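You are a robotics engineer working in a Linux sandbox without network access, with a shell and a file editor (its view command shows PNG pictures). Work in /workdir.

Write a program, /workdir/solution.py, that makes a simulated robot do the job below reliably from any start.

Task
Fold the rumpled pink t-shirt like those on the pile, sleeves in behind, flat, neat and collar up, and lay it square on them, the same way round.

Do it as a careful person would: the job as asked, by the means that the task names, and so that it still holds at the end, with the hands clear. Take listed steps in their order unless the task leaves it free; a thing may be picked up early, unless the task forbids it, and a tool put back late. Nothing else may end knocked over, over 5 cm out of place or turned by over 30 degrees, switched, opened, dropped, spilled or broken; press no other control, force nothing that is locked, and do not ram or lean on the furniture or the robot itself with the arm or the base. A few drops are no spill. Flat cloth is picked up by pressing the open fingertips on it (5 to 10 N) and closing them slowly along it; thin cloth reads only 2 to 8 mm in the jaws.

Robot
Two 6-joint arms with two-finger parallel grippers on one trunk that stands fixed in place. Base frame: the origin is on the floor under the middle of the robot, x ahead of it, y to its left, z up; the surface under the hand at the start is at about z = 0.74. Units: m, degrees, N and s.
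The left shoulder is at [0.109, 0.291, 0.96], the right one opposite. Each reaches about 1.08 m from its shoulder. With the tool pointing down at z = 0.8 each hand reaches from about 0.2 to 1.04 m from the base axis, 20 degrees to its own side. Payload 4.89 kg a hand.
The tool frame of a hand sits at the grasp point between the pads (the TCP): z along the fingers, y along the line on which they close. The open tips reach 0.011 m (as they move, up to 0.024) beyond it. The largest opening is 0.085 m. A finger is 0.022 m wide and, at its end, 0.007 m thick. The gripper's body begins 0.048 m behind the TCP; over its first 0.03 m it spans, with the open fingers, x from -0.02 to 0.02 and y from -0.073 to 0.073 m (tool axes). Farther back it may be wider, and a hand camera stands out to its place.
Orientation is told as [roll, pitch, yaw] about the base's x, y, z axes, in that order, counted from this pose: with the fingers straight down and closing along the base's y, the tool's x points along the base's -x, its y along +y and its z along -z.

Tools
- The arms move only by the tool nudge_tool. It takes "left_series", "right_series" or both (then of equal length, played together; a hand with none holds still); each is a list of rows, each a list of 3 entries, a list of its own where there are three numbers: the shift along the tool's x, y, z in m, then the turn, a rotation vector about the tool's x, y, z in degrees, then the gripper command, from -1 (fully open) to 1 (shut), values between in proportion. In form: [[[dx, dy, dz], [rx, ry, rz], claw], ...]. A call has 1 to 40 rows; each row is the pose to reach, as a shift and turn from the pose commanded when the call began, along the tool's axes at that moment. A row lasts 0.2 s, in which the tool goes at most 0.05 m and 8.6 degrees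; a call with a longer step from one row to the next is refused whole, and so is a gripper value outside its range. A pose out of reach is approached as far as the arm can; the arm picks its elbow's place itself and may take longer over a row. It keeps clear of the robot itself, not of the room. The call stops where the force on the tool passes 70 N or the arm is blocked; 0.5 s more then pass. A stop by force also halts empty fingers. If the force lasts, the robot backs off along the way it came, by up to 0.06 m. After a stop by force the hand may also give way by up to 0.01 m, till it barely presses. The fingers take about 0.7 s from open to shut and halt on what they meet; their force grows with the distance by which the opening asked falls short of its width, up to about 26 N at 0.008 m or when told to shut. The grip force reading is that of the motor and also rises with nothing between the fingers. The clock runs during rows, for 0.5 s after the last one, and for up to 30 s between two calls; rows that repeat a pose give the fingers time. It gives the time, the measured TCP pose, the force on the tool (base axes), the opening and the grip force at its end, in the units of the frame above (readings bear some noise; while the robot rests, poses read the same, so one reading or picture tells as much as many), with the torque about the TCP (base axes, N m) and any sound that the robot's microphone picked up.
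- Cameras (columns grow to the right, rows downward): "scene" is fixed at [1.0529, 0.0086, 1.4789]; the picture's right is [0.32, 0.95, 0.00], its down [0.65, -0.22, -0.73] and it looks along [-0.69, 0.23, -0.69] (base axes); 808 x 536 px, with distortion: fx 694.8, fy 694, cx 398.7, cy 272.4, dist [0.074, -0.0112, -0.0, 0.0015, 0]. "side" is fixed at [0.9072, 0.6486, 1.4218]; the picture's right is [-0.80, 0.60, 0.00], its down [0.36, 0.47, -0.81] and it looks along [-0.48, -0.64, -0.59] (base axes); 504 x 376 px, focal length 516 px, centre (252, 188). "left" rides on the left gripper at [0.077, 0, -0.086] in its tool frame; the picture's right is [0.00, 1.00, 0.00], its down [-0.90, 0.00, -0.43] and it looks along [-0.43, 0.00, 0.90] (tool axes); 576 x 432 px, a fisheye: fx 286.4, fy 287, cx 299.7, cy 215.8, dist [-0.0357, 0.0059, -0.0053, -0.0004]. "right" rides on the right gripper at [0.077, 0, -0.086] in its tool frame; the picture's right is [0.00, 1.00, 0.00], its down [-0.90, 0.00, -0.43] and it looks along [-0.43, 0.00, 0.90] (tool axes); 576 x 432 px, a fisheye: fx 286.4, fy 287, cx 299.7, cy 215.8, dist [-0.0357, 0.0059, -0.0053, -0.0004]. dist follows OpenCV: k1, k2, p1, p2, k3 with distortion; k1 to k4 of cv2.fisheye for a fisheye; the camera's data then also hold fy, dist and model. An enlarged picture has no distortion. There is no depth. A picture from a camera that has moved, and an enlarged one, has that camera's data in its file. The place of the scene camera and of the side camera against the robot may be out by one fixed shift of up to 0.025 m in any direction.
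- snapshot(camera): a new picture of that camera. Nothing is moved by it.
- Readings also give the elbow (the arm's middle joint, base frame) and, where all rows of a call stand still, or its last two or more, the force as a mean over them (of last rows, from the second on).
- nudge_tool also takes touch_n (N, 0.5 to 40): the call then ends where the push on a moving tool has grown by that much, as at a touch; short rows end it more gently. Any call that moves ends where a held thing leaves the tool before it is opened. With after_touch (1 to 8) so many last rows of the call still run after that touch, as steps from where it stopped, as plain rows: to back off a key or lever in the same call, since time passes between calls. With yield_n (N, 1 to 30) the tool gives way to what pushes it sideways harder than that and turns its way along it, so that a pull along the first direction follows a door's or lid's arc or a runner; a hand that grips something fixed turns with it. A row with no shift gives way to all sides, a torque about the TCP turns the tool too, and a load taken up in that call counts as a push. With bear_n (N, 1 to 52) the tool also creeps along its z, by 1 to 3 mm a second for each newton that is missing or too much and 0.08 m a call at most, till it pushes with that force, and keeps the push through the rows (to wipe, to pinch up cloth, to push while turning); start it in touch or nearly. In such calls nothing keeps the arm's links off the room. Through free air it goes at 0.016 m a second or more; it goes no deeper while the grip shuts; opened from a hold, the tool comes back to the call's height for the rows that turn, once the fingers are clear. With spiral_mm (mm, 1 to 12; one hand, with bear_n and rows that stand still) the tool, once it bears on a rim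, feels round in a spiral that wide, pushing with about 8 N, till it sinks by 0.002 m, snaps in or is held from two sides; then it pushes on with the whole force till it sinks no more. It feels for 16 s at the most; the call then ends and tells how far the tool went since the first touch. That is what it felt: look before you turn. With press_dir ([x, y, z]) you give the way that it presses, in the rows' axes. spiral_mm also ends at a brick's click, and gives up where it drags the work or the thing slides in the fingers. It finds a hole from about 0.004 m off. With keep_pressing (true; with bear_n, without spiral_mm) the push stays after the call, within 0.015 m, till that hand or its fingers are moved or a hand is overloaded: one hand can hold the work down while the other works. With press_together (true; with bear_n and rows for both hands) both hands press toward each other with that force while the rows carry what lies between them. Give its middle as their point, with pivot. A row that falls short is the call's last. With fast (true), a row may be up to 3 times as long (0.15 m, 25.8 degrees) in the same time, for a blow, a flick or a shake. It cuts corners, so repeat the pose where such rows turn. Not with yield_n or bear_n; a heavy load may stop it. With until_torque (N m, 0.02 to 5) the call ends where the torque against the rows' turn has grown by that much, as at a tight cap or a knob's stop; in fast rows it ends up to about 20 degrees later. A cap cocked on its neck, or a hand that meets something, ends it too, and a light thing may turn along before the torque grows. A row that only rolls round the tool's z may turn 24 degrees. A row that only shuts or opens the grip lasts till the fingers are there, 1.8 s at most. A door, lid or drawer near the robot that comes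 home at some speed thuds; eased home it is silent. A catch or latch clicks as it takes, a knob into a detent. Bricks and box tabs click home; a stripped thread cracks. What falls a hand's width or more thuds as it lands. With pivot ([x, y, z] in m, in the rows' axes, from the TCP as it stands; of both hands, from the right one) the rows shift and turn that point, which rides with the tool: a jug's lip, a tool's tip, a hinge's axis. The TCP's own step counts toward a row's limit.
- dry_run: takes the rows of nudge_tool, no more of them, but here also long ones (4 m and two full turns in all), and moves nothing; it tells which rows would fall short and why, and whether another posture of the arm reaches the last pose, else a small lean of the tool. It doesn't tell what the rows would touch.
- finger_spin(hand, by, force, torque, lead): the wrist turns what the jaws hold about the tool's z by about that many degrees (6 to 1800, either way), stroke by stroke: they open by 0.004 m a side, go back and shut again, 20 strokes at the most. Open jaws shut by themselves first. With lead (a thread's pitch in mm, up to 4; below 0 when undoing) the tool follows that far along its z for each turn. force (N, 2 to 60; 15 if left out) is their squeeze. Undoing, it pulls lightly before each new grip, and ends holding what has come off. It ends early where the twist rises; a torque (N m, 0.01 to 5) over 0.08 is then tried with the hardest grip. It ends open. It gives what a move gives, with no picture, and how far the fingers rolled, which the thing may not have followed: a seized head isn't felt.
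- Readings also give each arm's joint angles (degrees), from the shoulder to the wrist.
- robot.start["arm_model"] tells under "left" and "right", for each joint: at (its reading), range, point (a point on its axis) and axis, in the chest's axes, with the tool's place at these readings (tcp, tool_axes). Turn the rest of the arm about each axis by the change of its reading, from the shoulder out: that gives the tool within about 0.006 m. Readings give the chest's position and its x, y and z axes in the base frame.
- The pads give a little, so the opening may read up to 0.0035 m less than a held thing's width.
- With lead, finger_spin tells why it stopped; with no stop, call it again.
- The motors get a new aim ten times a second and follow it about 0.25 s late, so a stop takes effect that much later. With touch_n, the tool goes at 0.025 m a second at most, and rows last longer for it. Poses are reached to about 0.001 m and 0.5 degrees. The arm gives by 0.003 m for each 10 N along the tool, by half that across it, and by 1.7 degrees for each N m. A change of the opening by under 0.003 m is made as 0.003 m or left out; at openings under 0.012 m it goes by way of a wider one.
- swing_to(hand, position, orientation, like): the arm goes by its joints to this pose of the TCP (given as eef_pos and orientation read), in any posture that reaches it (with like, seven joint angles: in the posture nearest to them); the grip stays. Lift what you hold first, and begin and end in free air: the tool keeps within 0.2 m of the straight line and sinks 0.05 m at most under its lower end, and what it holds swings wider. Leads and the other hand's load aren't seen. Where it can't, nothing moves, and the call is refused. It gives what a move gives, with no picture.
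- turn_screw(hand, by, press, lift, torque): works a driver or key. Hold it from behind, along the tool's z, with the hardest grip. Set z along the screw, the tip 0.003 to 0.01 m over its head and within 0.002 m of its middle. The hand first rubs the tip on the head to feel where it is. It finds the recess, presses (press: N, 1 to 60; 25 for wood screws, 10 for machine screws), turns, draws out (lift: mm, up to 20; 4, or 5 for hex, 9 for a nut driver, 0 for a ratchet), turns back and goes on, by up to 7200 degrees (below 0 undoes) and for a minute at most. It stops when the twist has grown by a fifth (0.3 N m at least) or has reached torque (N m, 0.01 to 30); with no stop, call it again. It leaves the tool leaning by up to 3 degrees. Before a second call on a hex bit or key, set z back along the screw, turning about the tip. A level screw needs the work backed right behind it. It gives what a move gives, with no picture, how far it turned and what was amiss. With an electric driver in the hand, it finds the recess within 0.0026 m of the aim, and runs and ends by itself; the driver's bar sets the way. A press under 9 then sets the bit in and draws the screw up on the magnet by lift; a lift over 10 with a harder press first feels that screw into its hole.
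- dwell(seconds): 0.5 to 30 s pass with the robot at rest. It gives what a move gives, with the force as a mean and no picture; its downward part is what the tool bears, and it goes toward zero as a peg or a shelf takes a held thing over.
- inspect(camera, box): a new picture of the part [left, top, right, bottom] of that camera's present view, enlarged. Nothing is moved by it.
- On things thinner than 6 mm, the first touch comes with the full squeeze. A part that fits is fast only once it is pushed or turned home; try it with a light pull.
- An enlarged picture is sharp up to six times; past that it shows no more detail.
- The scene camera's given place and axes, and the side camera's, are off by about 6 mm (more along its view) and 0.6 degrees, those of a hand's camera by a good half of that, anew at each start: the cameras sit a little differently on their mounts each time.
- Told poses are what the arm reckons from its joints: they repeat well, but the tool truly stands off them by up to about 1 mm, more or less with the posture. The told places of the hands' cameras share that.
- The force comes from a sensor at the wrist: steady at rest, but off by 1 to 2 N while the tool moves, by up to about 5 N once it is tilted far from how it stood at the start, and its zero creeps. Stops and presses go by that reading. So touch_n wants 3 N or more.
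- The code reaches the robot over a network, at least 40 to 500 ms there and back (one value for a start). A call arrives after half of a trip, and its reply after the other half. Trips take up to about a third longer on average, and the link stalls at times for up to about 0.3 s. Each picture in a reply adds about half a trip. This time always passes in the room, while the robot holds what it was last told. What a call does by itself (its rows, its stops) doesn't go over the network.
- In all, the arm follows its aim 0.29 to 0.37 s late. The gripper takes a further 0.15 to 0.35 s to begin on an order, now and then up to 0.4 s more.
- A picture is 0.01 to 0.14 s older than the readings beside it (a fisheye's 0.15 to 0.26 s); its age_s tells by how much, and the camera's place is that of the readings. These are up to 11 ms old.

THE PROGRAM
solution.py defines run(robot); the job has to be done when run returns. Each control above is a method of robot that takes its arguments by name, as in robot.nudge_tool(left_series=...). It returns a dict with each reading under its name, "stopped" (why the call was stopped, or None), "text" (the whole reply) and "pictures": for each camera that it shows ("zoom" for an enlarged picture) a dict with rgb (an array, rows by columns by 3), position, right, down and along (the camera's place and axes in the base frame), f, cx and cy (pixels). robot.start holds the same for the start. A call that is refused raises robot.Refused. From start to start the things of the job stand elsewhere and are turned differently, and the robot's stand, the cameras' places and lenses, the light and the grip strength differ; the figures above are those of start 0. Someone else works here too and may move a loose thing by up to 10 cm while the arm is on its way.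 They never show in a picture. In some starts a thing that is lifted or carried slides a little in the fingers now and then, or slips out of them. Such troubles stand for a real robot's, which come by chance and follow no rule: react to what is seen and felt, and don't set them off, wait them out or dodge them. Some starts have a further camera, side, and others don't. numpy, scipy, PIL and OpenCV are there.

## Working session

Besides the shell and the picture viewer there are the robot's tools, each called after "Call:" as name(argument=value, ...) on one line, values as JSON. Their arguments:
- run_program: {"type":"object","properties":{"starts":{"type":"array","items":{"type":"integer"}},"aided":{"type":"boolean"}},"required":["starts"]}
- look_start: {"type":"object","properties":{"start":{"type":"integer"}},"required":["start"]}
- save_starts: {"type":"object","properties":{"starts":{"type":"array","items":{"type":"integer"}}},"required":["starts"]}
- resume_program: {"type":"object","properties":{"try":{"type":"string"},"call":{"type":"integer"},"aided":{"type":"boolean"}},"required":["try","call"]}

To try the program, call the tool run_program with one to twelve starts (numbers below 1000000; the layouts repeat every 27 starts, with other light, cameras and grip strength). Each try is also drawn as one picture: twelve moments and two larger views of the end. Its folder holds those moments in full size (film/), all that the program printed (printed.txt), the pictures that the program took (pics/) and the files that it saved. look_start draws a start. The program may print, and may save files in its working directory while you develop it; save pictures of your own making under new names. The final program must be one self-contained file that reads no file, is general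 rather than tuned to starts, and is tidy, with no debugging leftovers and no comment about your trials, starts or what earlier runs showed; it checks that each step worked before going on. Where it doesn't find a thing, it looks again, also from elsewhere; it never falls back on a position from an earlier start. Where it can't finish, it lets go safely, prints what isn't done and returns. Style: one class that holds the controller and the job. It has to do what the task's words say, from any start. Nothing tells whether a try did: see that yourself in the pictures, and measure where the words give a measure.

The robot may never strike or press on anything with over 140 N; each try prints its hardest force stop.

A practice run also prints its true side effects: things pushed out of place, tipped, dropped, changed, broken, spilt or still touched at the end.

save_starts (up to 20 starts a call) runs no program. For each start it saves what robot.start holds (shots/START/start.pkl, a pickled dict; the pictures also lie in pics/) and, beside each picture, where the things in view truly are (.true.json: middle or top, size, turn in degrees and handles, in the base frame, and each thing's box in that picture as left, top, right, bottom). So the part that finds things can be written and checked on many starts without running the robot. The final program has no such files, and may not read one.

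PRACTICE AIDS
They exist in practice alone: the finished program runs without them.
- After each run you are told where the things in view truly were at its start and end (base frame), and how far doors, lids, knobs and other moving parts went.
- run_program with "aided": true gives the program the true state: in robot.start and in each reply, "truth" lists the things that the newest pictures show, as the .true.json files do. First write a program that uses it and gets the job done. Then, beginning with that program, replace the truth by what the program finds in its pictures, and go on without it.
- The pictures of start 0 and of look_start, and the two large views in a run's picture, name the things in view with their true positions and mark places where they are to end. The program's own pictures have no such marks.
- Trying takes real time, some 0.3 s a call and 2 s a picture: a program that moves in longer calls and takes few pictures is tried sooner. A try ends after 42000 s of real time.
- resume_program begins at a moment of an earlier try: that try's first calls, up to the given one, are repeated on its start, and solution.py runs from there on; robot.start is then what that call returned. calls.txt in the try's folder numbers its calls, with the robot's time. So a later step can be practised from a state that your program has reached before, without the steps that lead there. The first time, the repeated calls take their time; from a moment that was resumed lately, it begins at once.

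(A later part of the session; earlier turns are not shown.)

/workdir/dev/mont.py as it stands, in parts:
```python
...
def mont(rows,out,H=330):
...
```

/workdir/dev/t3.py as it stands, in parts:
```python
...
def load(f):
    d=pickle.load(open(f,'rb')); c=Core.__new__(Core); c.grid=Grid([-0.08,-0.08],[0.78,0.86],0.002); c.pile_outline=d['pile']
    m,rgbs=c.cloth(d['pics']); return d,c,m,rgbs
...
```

View /workdir/pics/a.png

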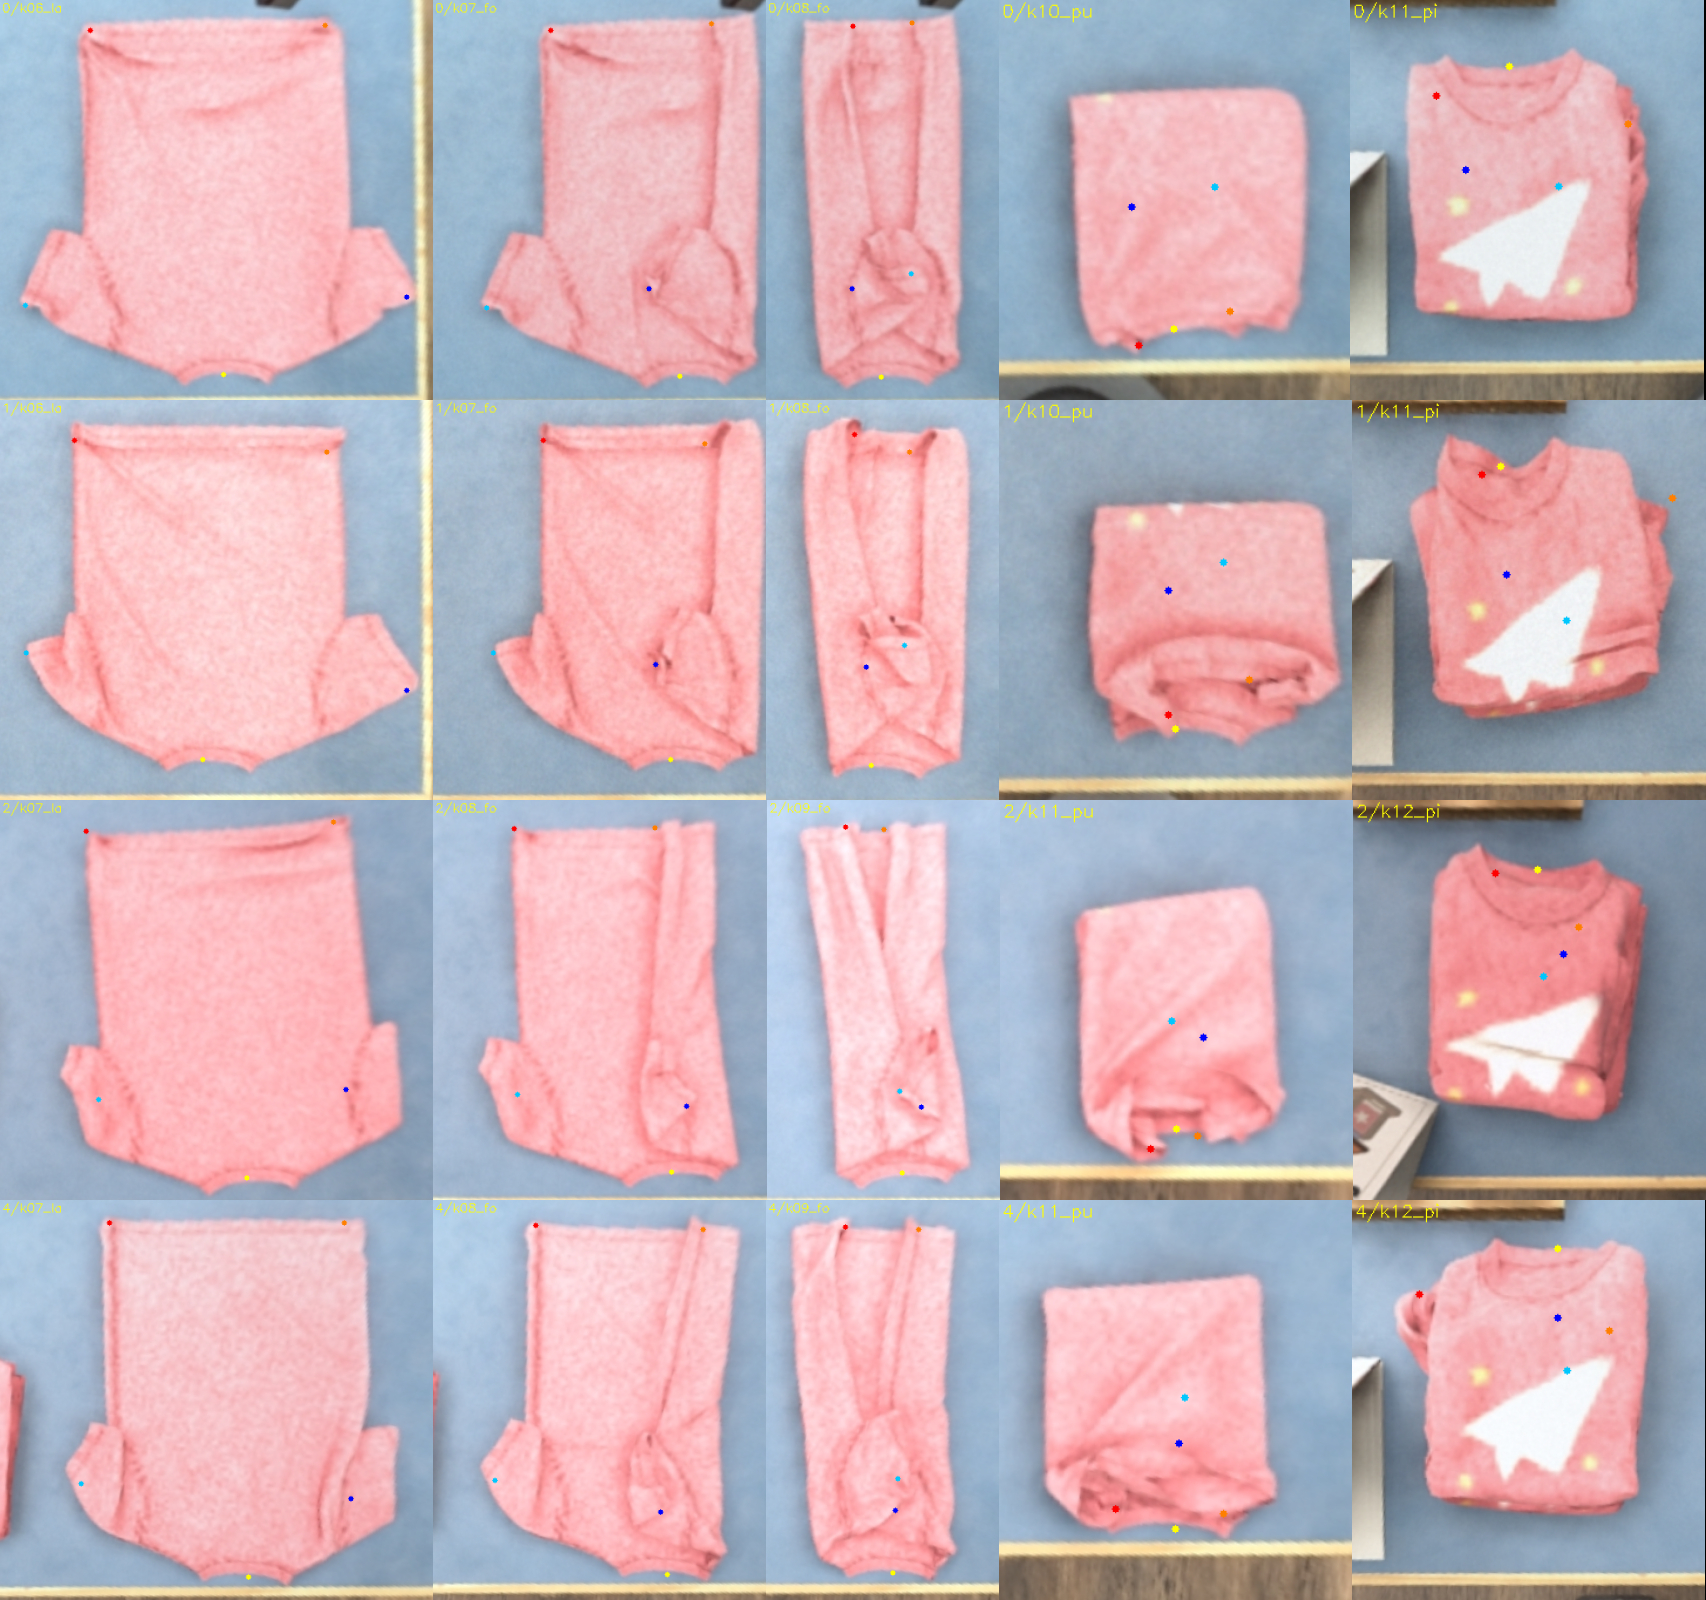

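```bash
cd /workdir; python3 dev/stages.py runs/011_start{5,11,14,16}; cp pics/a.png pics/b.png; python3 dev/stages.py runs/011_start{21,22,24,3}; ls runs/011_start21 | grep '^s' | tr '\n' ' '
```

```text
s03_048_spread.jpg s03_052_spread.jpg s03_057_spread.jpg s04_070_spread.jpg s04_073_spread.jpg s04_077_spread.jpg s05_092_spread.jpg s05_094_spread.jpg s05_098_spread.jpg s06_114_spread.jpg s06_116_spread.jpg s06_121_spread.jpg s07_138_fold_over.jpg s08_153_fold_over.jpg s09_171_fold_over.jpg s11_192_put_on_pile.jpg s11_196_put_on_pile.jpg s11_201_put_on_pile.jpg s11_203_release.jpg solution.py 
```

View /workdir/pics/b.png

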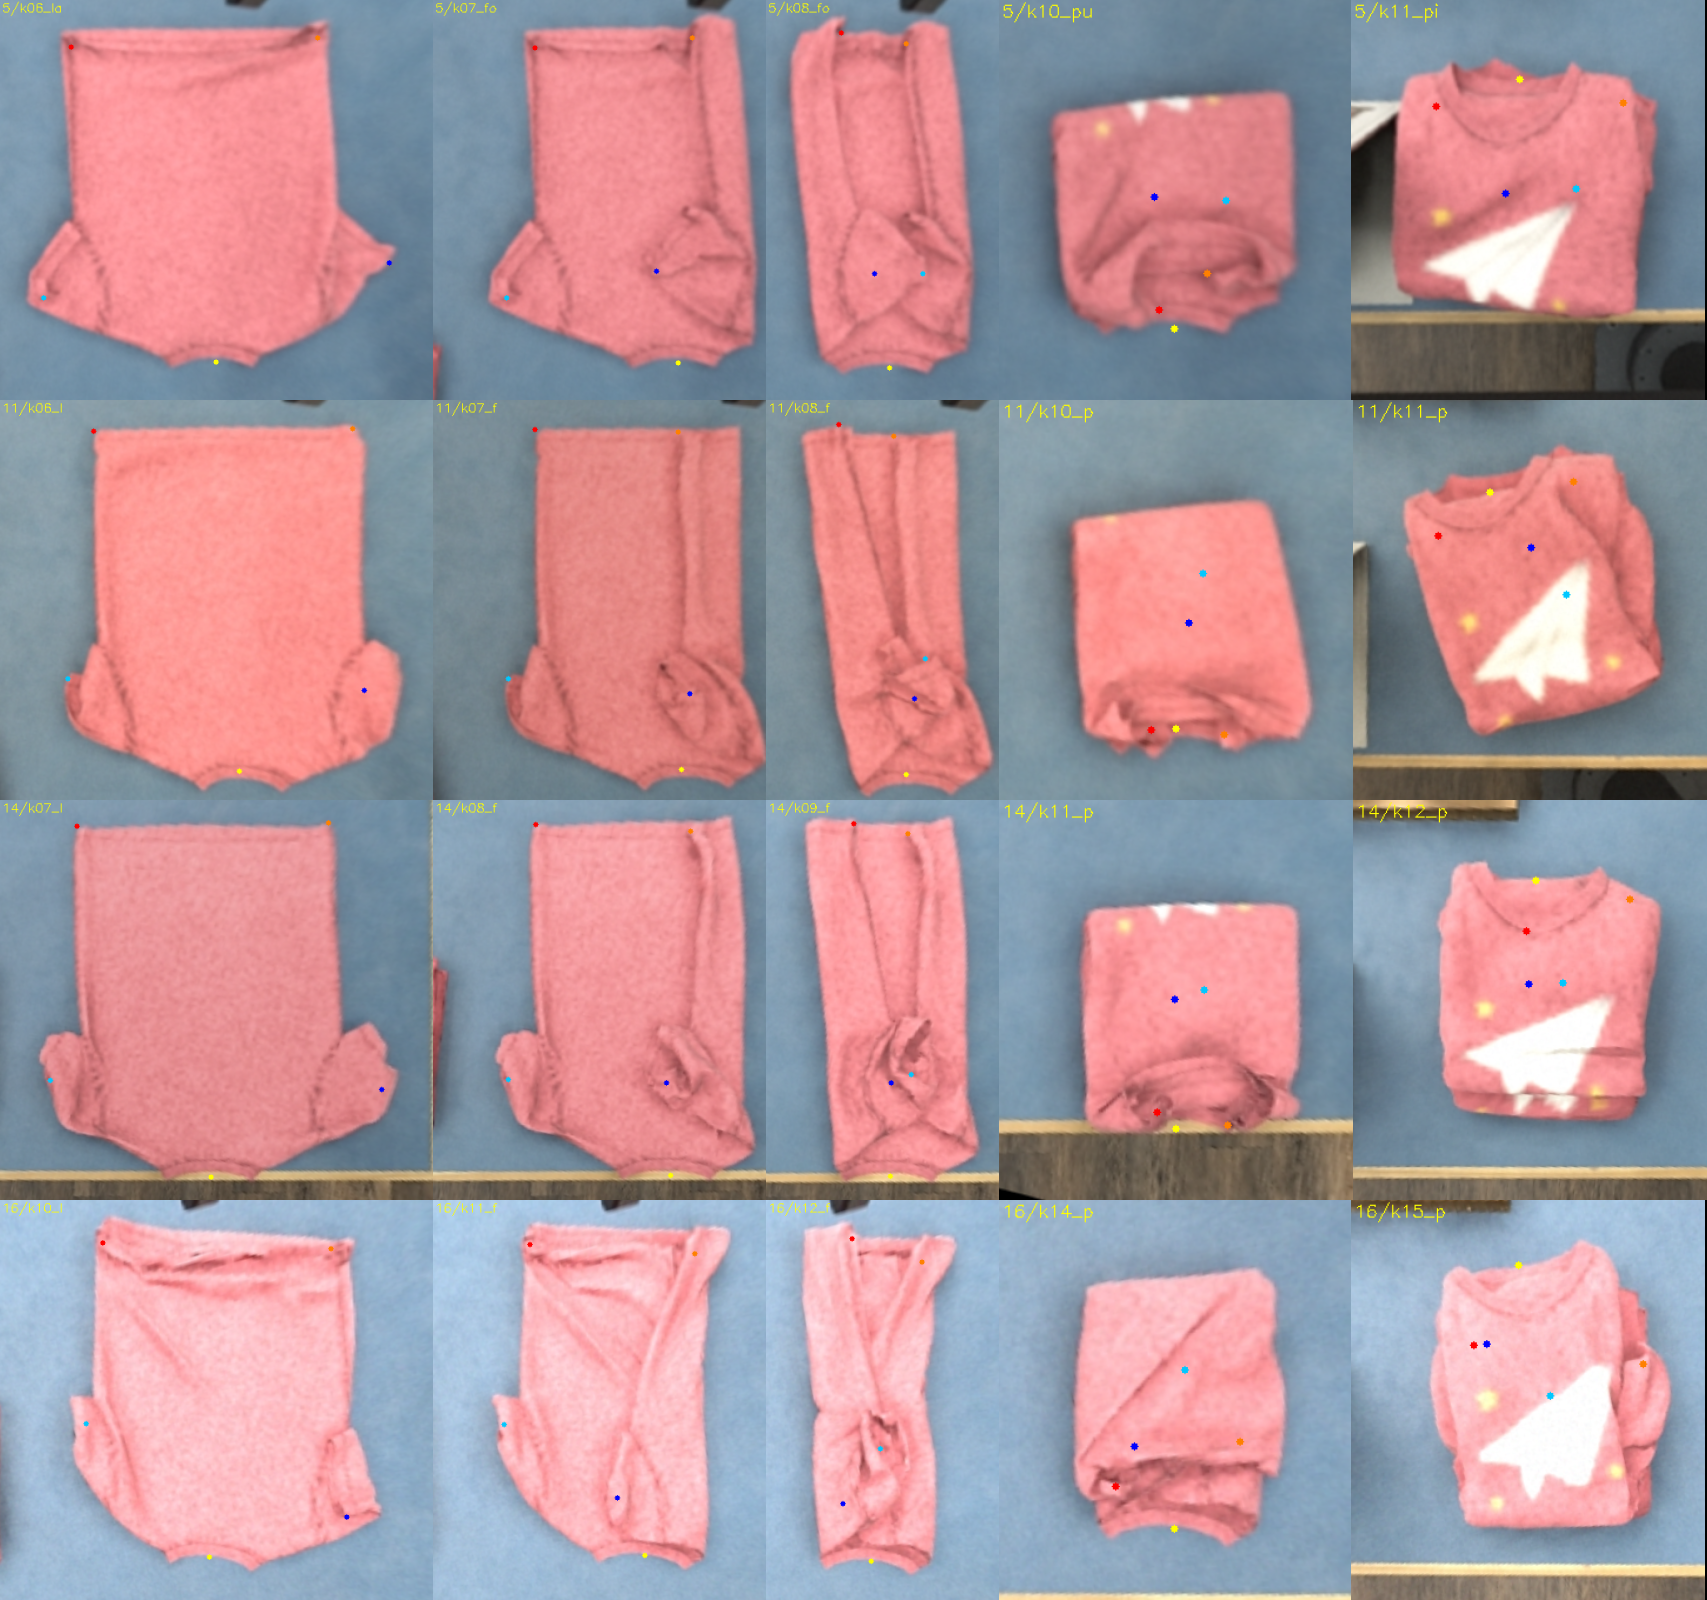

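View /workdir/pics/a.png

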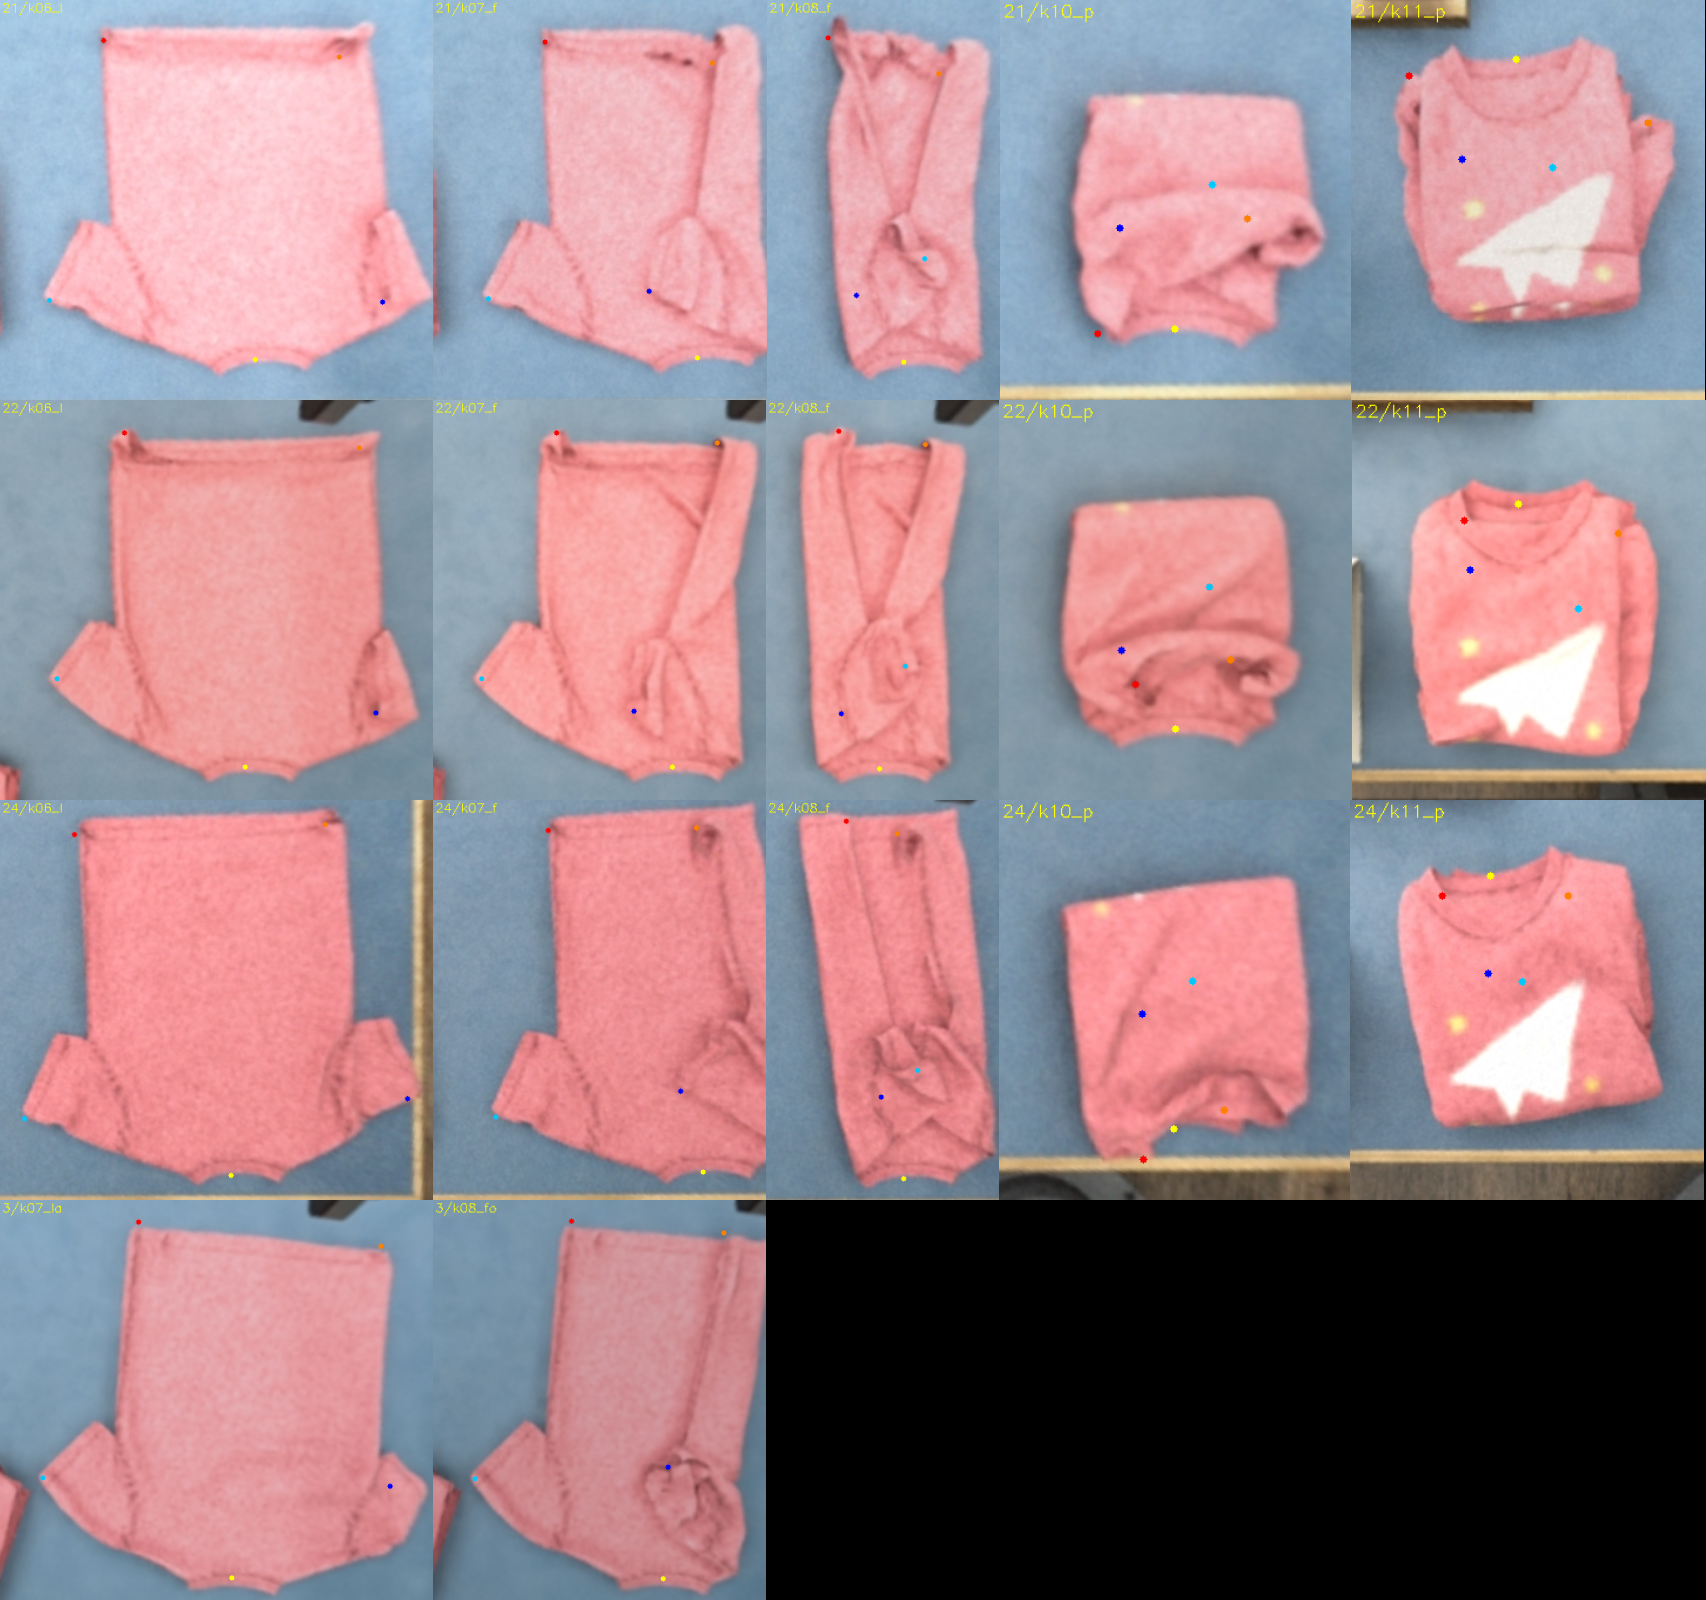

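```bash
cd /workdir; cat > dev/sc.py <<'E'
import sys,glob; sys.path.insert(0,'/workdir/dev'); from mont import mont
rows=[sorted(glob.glob(d+'/s[0-9]*.jpg'))[-5:] for d in sys.argv[1:]]
mont(rows,'/workdir/pics/a.png',330)
E
python3 dev/sc.py runs/011_start{0,2,4,22}; grep -A40 'side 1' runs/011_start2/log.txt | grep -v keep | sed 's/ r=[0-9]*//' | cut -c1-180
```

```text
   side 1 [0.08, 0.077, 0.077, 0.076, 0.073, 0.07, 0.072, 0.074, 0.074, 0.073]
   stance [[0.436, 0.407, 0.001, -36.825, 16.394, -4.598, 0.046], [0.443, 0.25, 0.001, 45.795, 19.676, 4.095, 0.046]] 1.9
fold_half/pinch        t=174.8 n=6 | 0.437 0.405 0.031 -37 17 -5 F-0 w46.4 | 0.443 0.248 0.030 45 20 4 F0 w46.4 dev[1, 1, 1, 1] room 0.009#12  
fold_half/pinch        t=177.4 n=9 | 0.422 0.389 0.002 -37 17 -5 F4 w4.0 | 0.426 0.266 0.002 46 20 4 F1 w1.9 dev[0, 0, 0, 0] room 0.009#12  
fold_half/fold_over    t=181.4 n=16 | 0.068 0.357 0.013 -62 10 23 F2 w4.0 | 0.086 0.235 0.014 71 10 -23 F2 w1.9 dev[0, 0, 7, 6] room 0.010#12  
fold_over/release      t=183.2 n=5 | 0.041 0.355 0.082 -62 10 23 F0 w26.0 | 0.059 0.233 0.083 71 10 -23 F-0 w26.0 dev[0, 0, 0, 0] room 0.031#24  
put_on_pile/find_pile  t=185.3 n=6 | 0.203 0.680 0.317 -8 -5 0 F1 w85.2 | 0.060 0.233 0.083 71 10 -23 F-0 w26.0 dev[0, 0, 0, 0] room 0.031#24  
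pile (0.1843+0.7158j) axis -3.8 size 0.224 0.190 (0.12591689753122182+0.7150795635318312j)
put_on_pile/touch_down t=187.0 n=4 | 0.185 0.716 0.080 24 -20 11 F0 w50.4 | 0.059 0.233 0.083 71 10 -23 F0 w26.0 dev[0, 0, 0, 0] room 0.057#9  
put_on_pile/touch_down t=190.3 n=14 | 0.185 0.716 0.037 24 -20 10 F4 w50.4 | 0.059 0.233 0.083 71 10 -23 F0 w26.0 dev[0, 0, 0, 0] room 0.003#10 off 0.012 touch
put_on_pile/touch_down t=191.6 n=3 | 0.185 0.715 0.249 24 -20 10 F1 w50.4 | 0.059 0.233 0.083 71 10 -23 F0 w26.0 dev[0, 0, 0, 0] room 0.064#16  
pile top 0.03777108422299074
put_on_pile/look       t=193.4 n=5 | 0.218 0.530 0.454 -8 0 0 F0 w85.2 | 0.216 0.126 0.454 8 1 0 F0 w85.2 dev[0, 0, 0, 0] room 0.030#0  
packet (0.1204+0.2976j) axis 6.3 size 0.225 0.167 extent 0.227 0.177
   stance [[0.22, 0.366, 0.001, 96.362, -0.79, 10.003, 0.056], [0.233, 0.252, 0.001, 96.323, 25.591, 9.998, 0.056]] 0.0
put_on_pile/pinch      t=196.1 n=8 | 0.220 0.366 0.032 97 -1 10 F1 w56.9 | 0.230 0.254 0.029 97 26 10 F1 w55.9 dev[0, 0, 0, 0] room 0.014#24  
put_on_pile/pinch      t=199.3 n=9 | 0.193 0.363 0.004 97 -1 10 F10 w8.4 | 0.205 0.249 0.001 96 26 10 F2 w6.5 dev[0, 0, 0, 0] room 0.015#24  
run/put_on_pile        t=201.8 n=9 | 0.011 0.343 0.216 97 0 0 F0 w7.6 | 0.025 0.229 0.221 97 25 0 F-1 w6.5 dev[0, 0, 0, 0] room 0.013#24 off 0.005 
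   slant 0 short 0.000
run/put_on_pile        t=206.3 n=17 | 0.303 0.764 0.245 86 0 0 F1 w7.6 | 0.294 0.651 0.244 67 50 -10 F-0 w6.5 dev[0, 0, 0, 27] room 0.007#12  
run/put_on_pile        t=210.8 n=17 | 0.110 0.779 0.049 86 1 -35 F3 w7.2 | 0.102 0.666 0.052 67 34 -20 F1 w6.0 dev[0, 0, 12, 24] room 0.007#10  
put_on_pile/release    t=212.6 n=5 | 0.066 0.782 0.117 86 0 -35 F0 w34.3 | 0.059 0.668 0.120 67 34 -20 F0 w34.0 dev[0, 0, 0, 0] room 0.013#10  
run/check_pile         t=214.8 n=7 | 0.066 0.783 0.118 86 0 -35 F-1 w34.3 | 0.215 0.127 0.453 8 1 0 F0 w85.2 dev[0, 0, 0, 0] room 0.013#10  
check_pile/find_pile   t=217.8 n=7 | 0.192 0.687 0.315 -8 -4 0 F0 w84.8 | 0.215 0.126 0.453 8 0 0 F0 w85.2 dev[0, 0, 0, 0] room 0.014#10  
pile (0.1817+0.7171j) axis -5.8 size 0.226 0.185 (0.1298849671565579+0.7157259297317926j)
beyond 0.004 (0.004+0.001j)
```

View /workdir/pics/a.png

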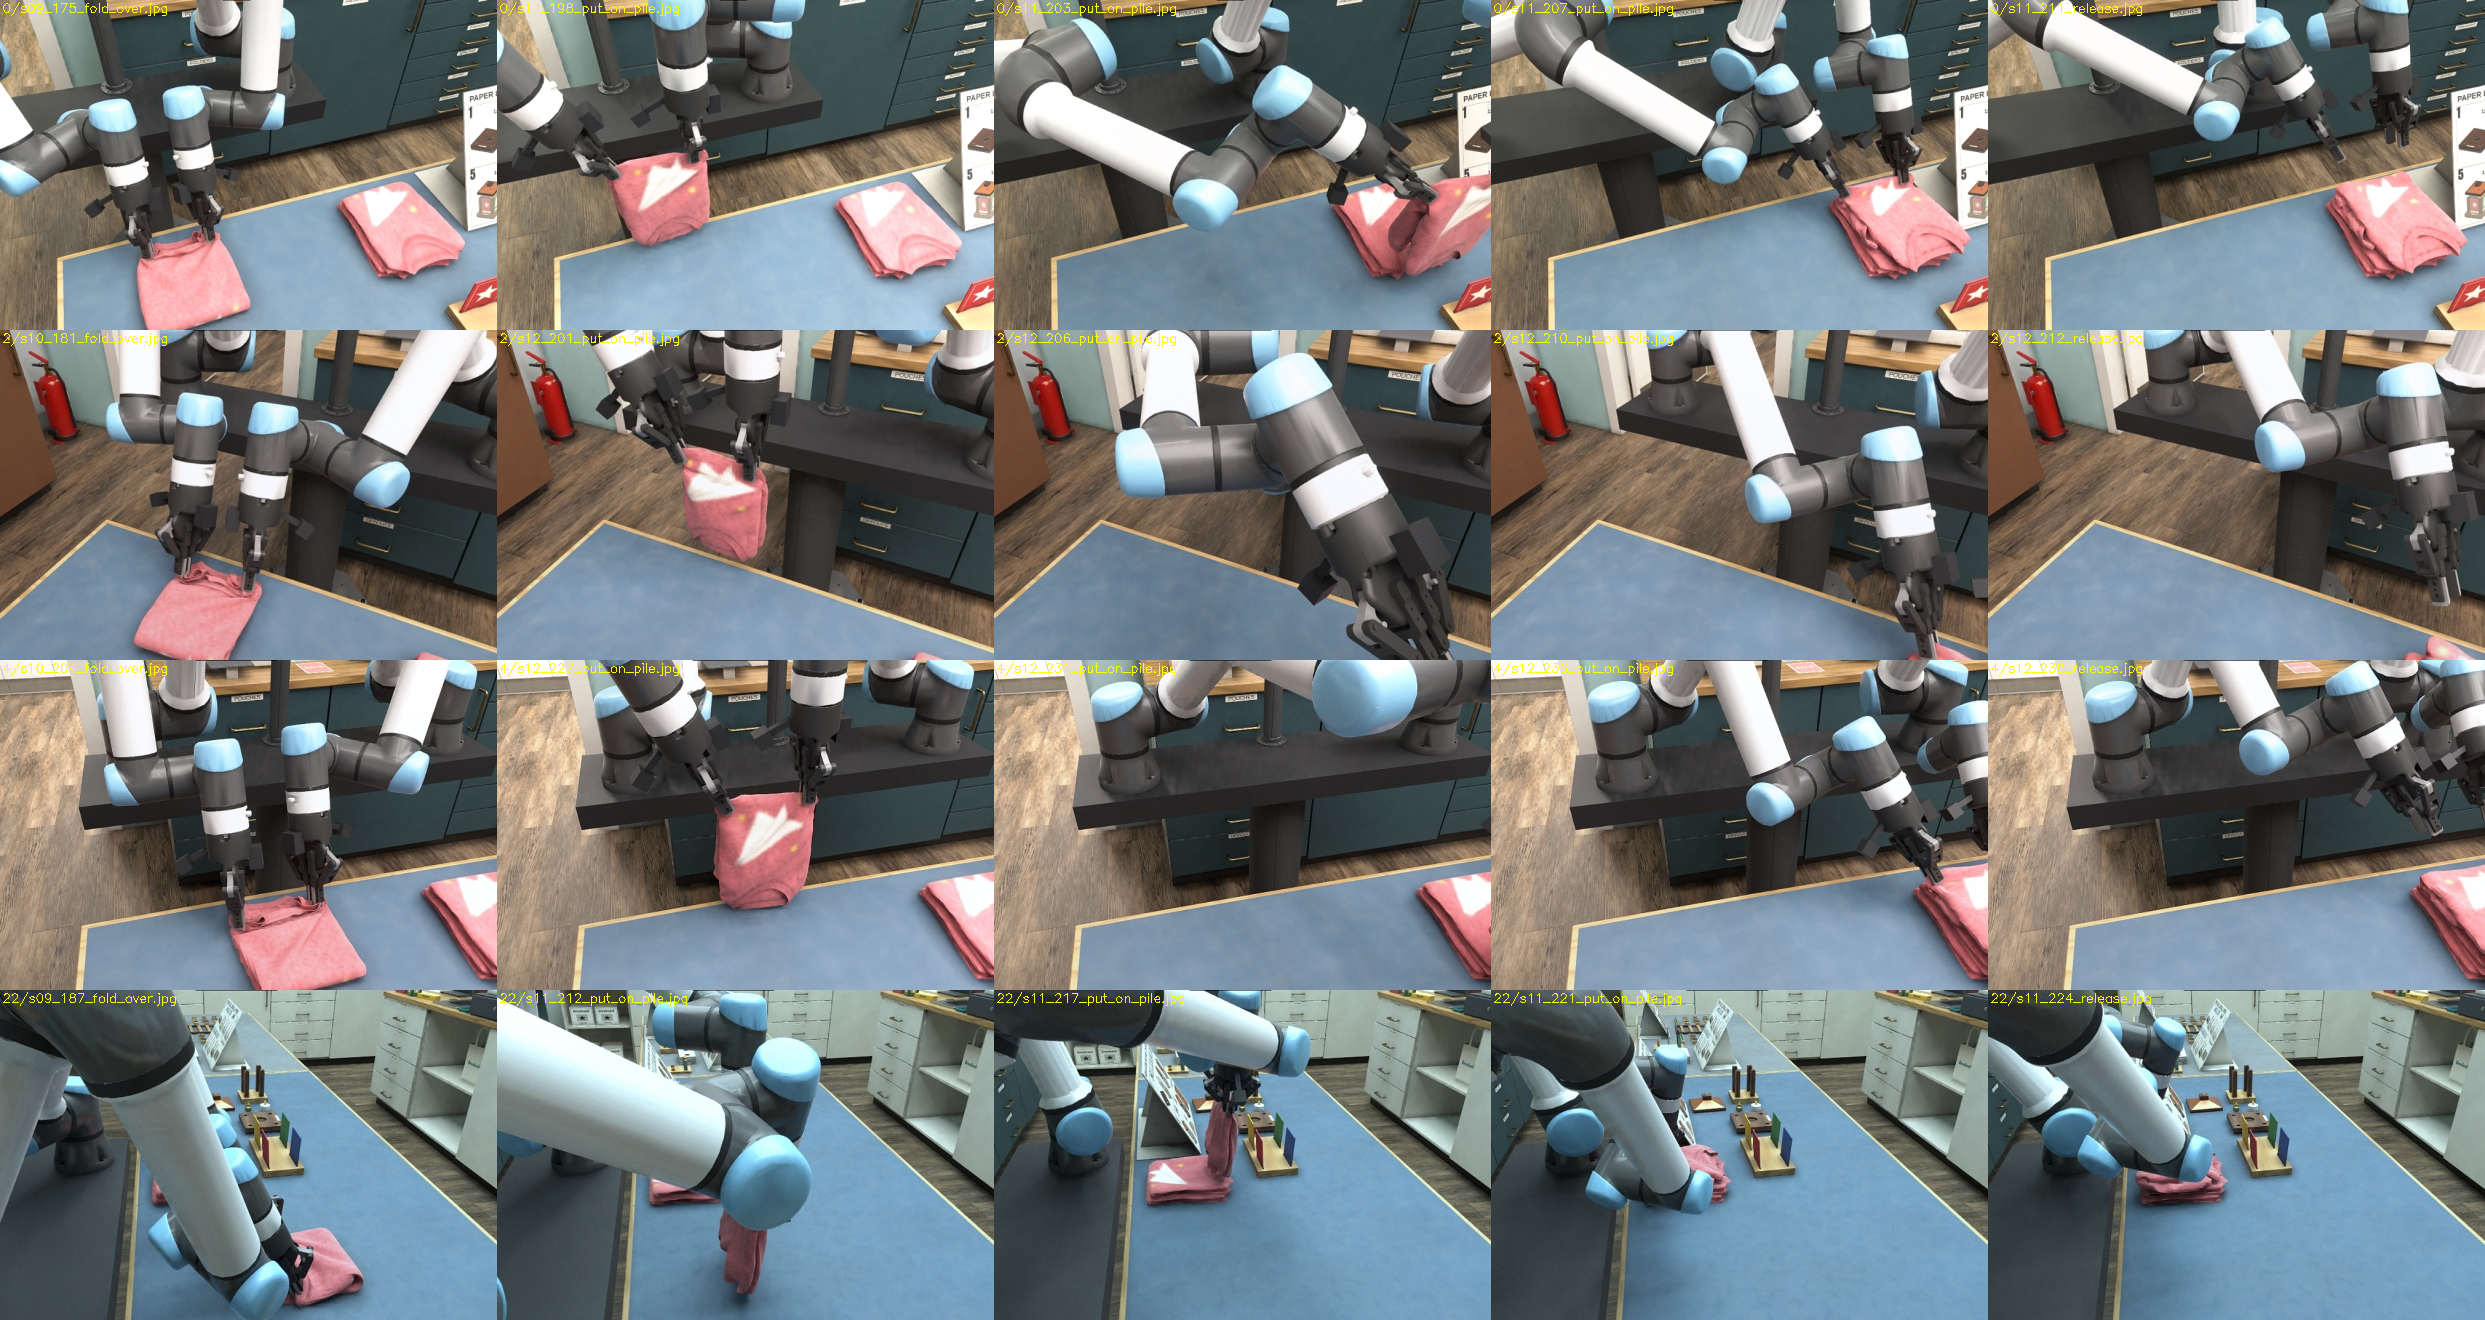

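```bash
cd /workdir; ls runs/011_start0/film; python3 - <<'E'
import pickle,glob,numpy as np
np.set_printoptions(legacy='1.25',suppress=True)
for n in (0,1,2,3,4,5,11,14,16,21,22,24):
    fs=sorted(glob.glob(f'/workdir/runs/011_start{n}/k*.pkl')); o=[]; P=[]
    for f in fs:
        d=pickle.load(open(f,'rb'))
        T=[t for t in d['truth'] if t['name']=='pink t-shirt']
        if T and f in fs[-6:]: o.append('%.3f'%T[0]['size'][2]); last=T[0]
        p=[(t['centre'][:2],t['yaw']) for t in d['truth'] if t['name']=='folded pink t-shirt' and t['centre'][2]>.76]
        if p and (not P or P[-1][1]!=p[0]): P.append((f.split('/')[-1][:3],p[0]))
    print(n,o,last['size'],P)
print(last)
print([t for t in d['truth'] if 'folded' in t['name'] or 'leaf' in t['name']])
E
```

```text
00_0s.png
01_25s.png
02_46s.png
03_63s.png
04_76s.png
05_101s.png
06_109s.png
07_126s.png
08_147s.png
09_176s.png
10_198s.png
11_217s.pngTraceback (most recent call last):
  File "<stdin>", line 8, in <module>
KeyError: 'size'
```

View /workdir/runs/011_start2/film.png

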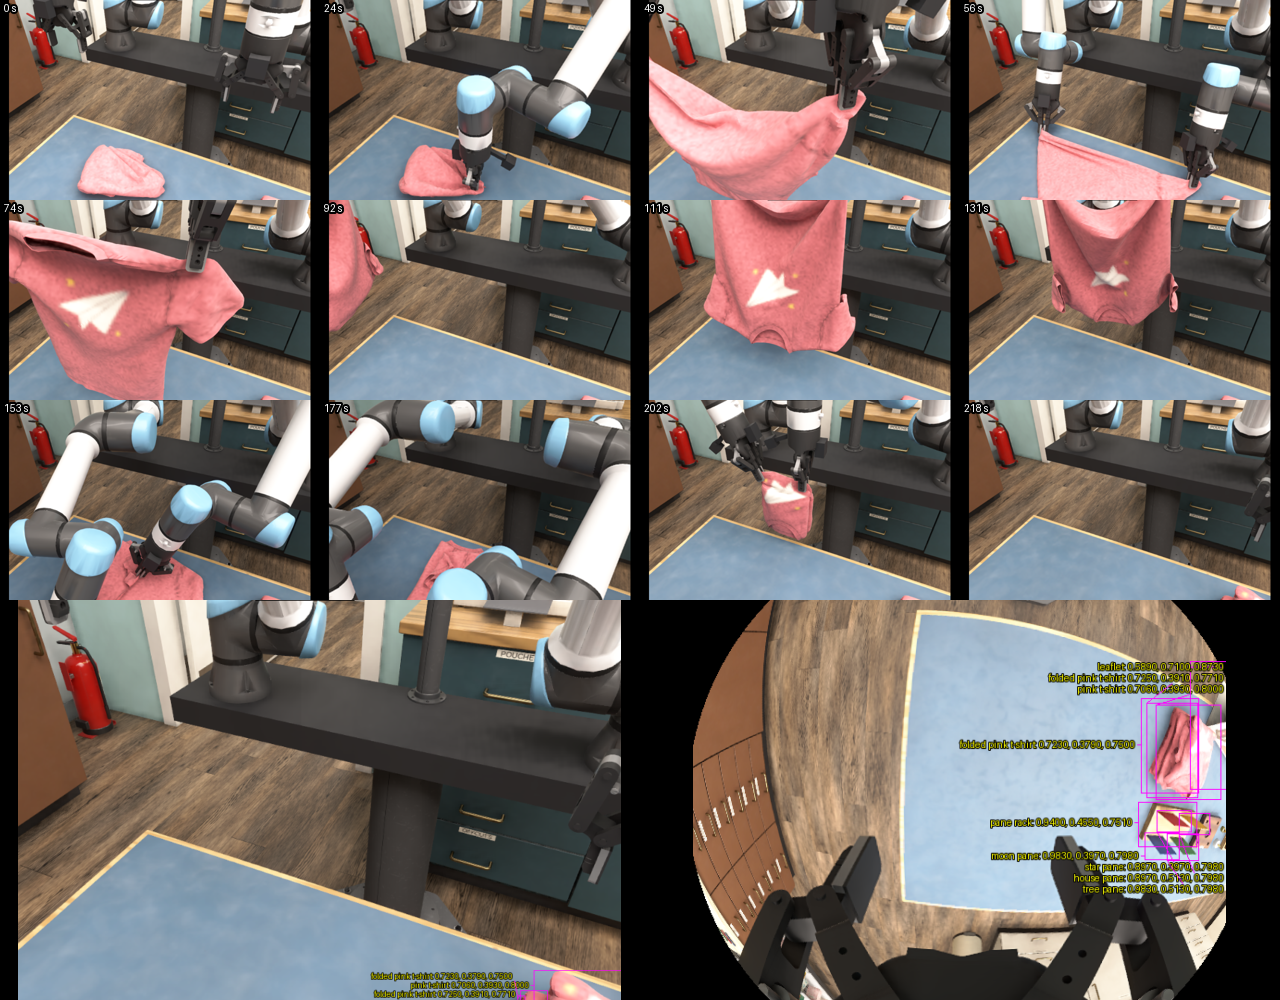

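```bash
cd /workdir; ls; ls dev dev/m runs; wc -l dev/m/*.py; cat mk.sh
```

```text
dev
mk.sh
pics
runs
shots
solution.py
start0
dev:
cal.py
core.py
devs.py
e1.py
e2.py
e3.py
e4.py
fake.py
fake2.py
fake3.py
fit.py
geo.py
hi.py
hi2.py
ids.txt
last.py
lib.py
m
m011
mont.py
near.py
p1.py
p2.py
p3.py
reach.py
sc.py
sol_011.py
st.py
stages.py
t1.py
t2.py
t3.py

dev/m:
a.py
b.py
c.py
dbg.py
x_survey.py

runs:
003_start0
004_start0
004_start2
004_start22
004_start25
004_start3
004_start5
005_start0
005_start1
005_start13
005_start14
005_start16
005_start2
005_start22
005_start25
005_start3
005_start4
005_start6
005_start9
006_start0
006_start2
007_start1
008_start10
008_start11
008_start12
008_start15
008_start17
008_start18
008_start19
008_start20
008_start21
008_start5
008_start7
008_start8
009_start23
009_start24
009_start26
010_start0
010_start1
010_start11
010_start14
010_start16
010_start2
010_start21
010_start22
010_start24
010_start3
010_start4
010_start5
011_start0
011_start1
011_start11
011_start14
011_start16
011_start2
011_start21
011_start22
011_start24
011_start3
011_start4
011_start5
  375 dev/m/a.py
  400 dev/m/b.py
  376 dev/m/c.py
   87 dev/m/dbg.py
   11 dev/m/x_survey.py
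 1249 total
#!/bin/bash
# mk.sh [final]
cd /workdir/dev/m
if [ "$1" = final ]; then cat a.py b.py c.py | grep -v '#dev$' > /workdir/solution.py; else cat a.py b.py c.py dbg.py "$@" > /workdir/solution.py; fi
```

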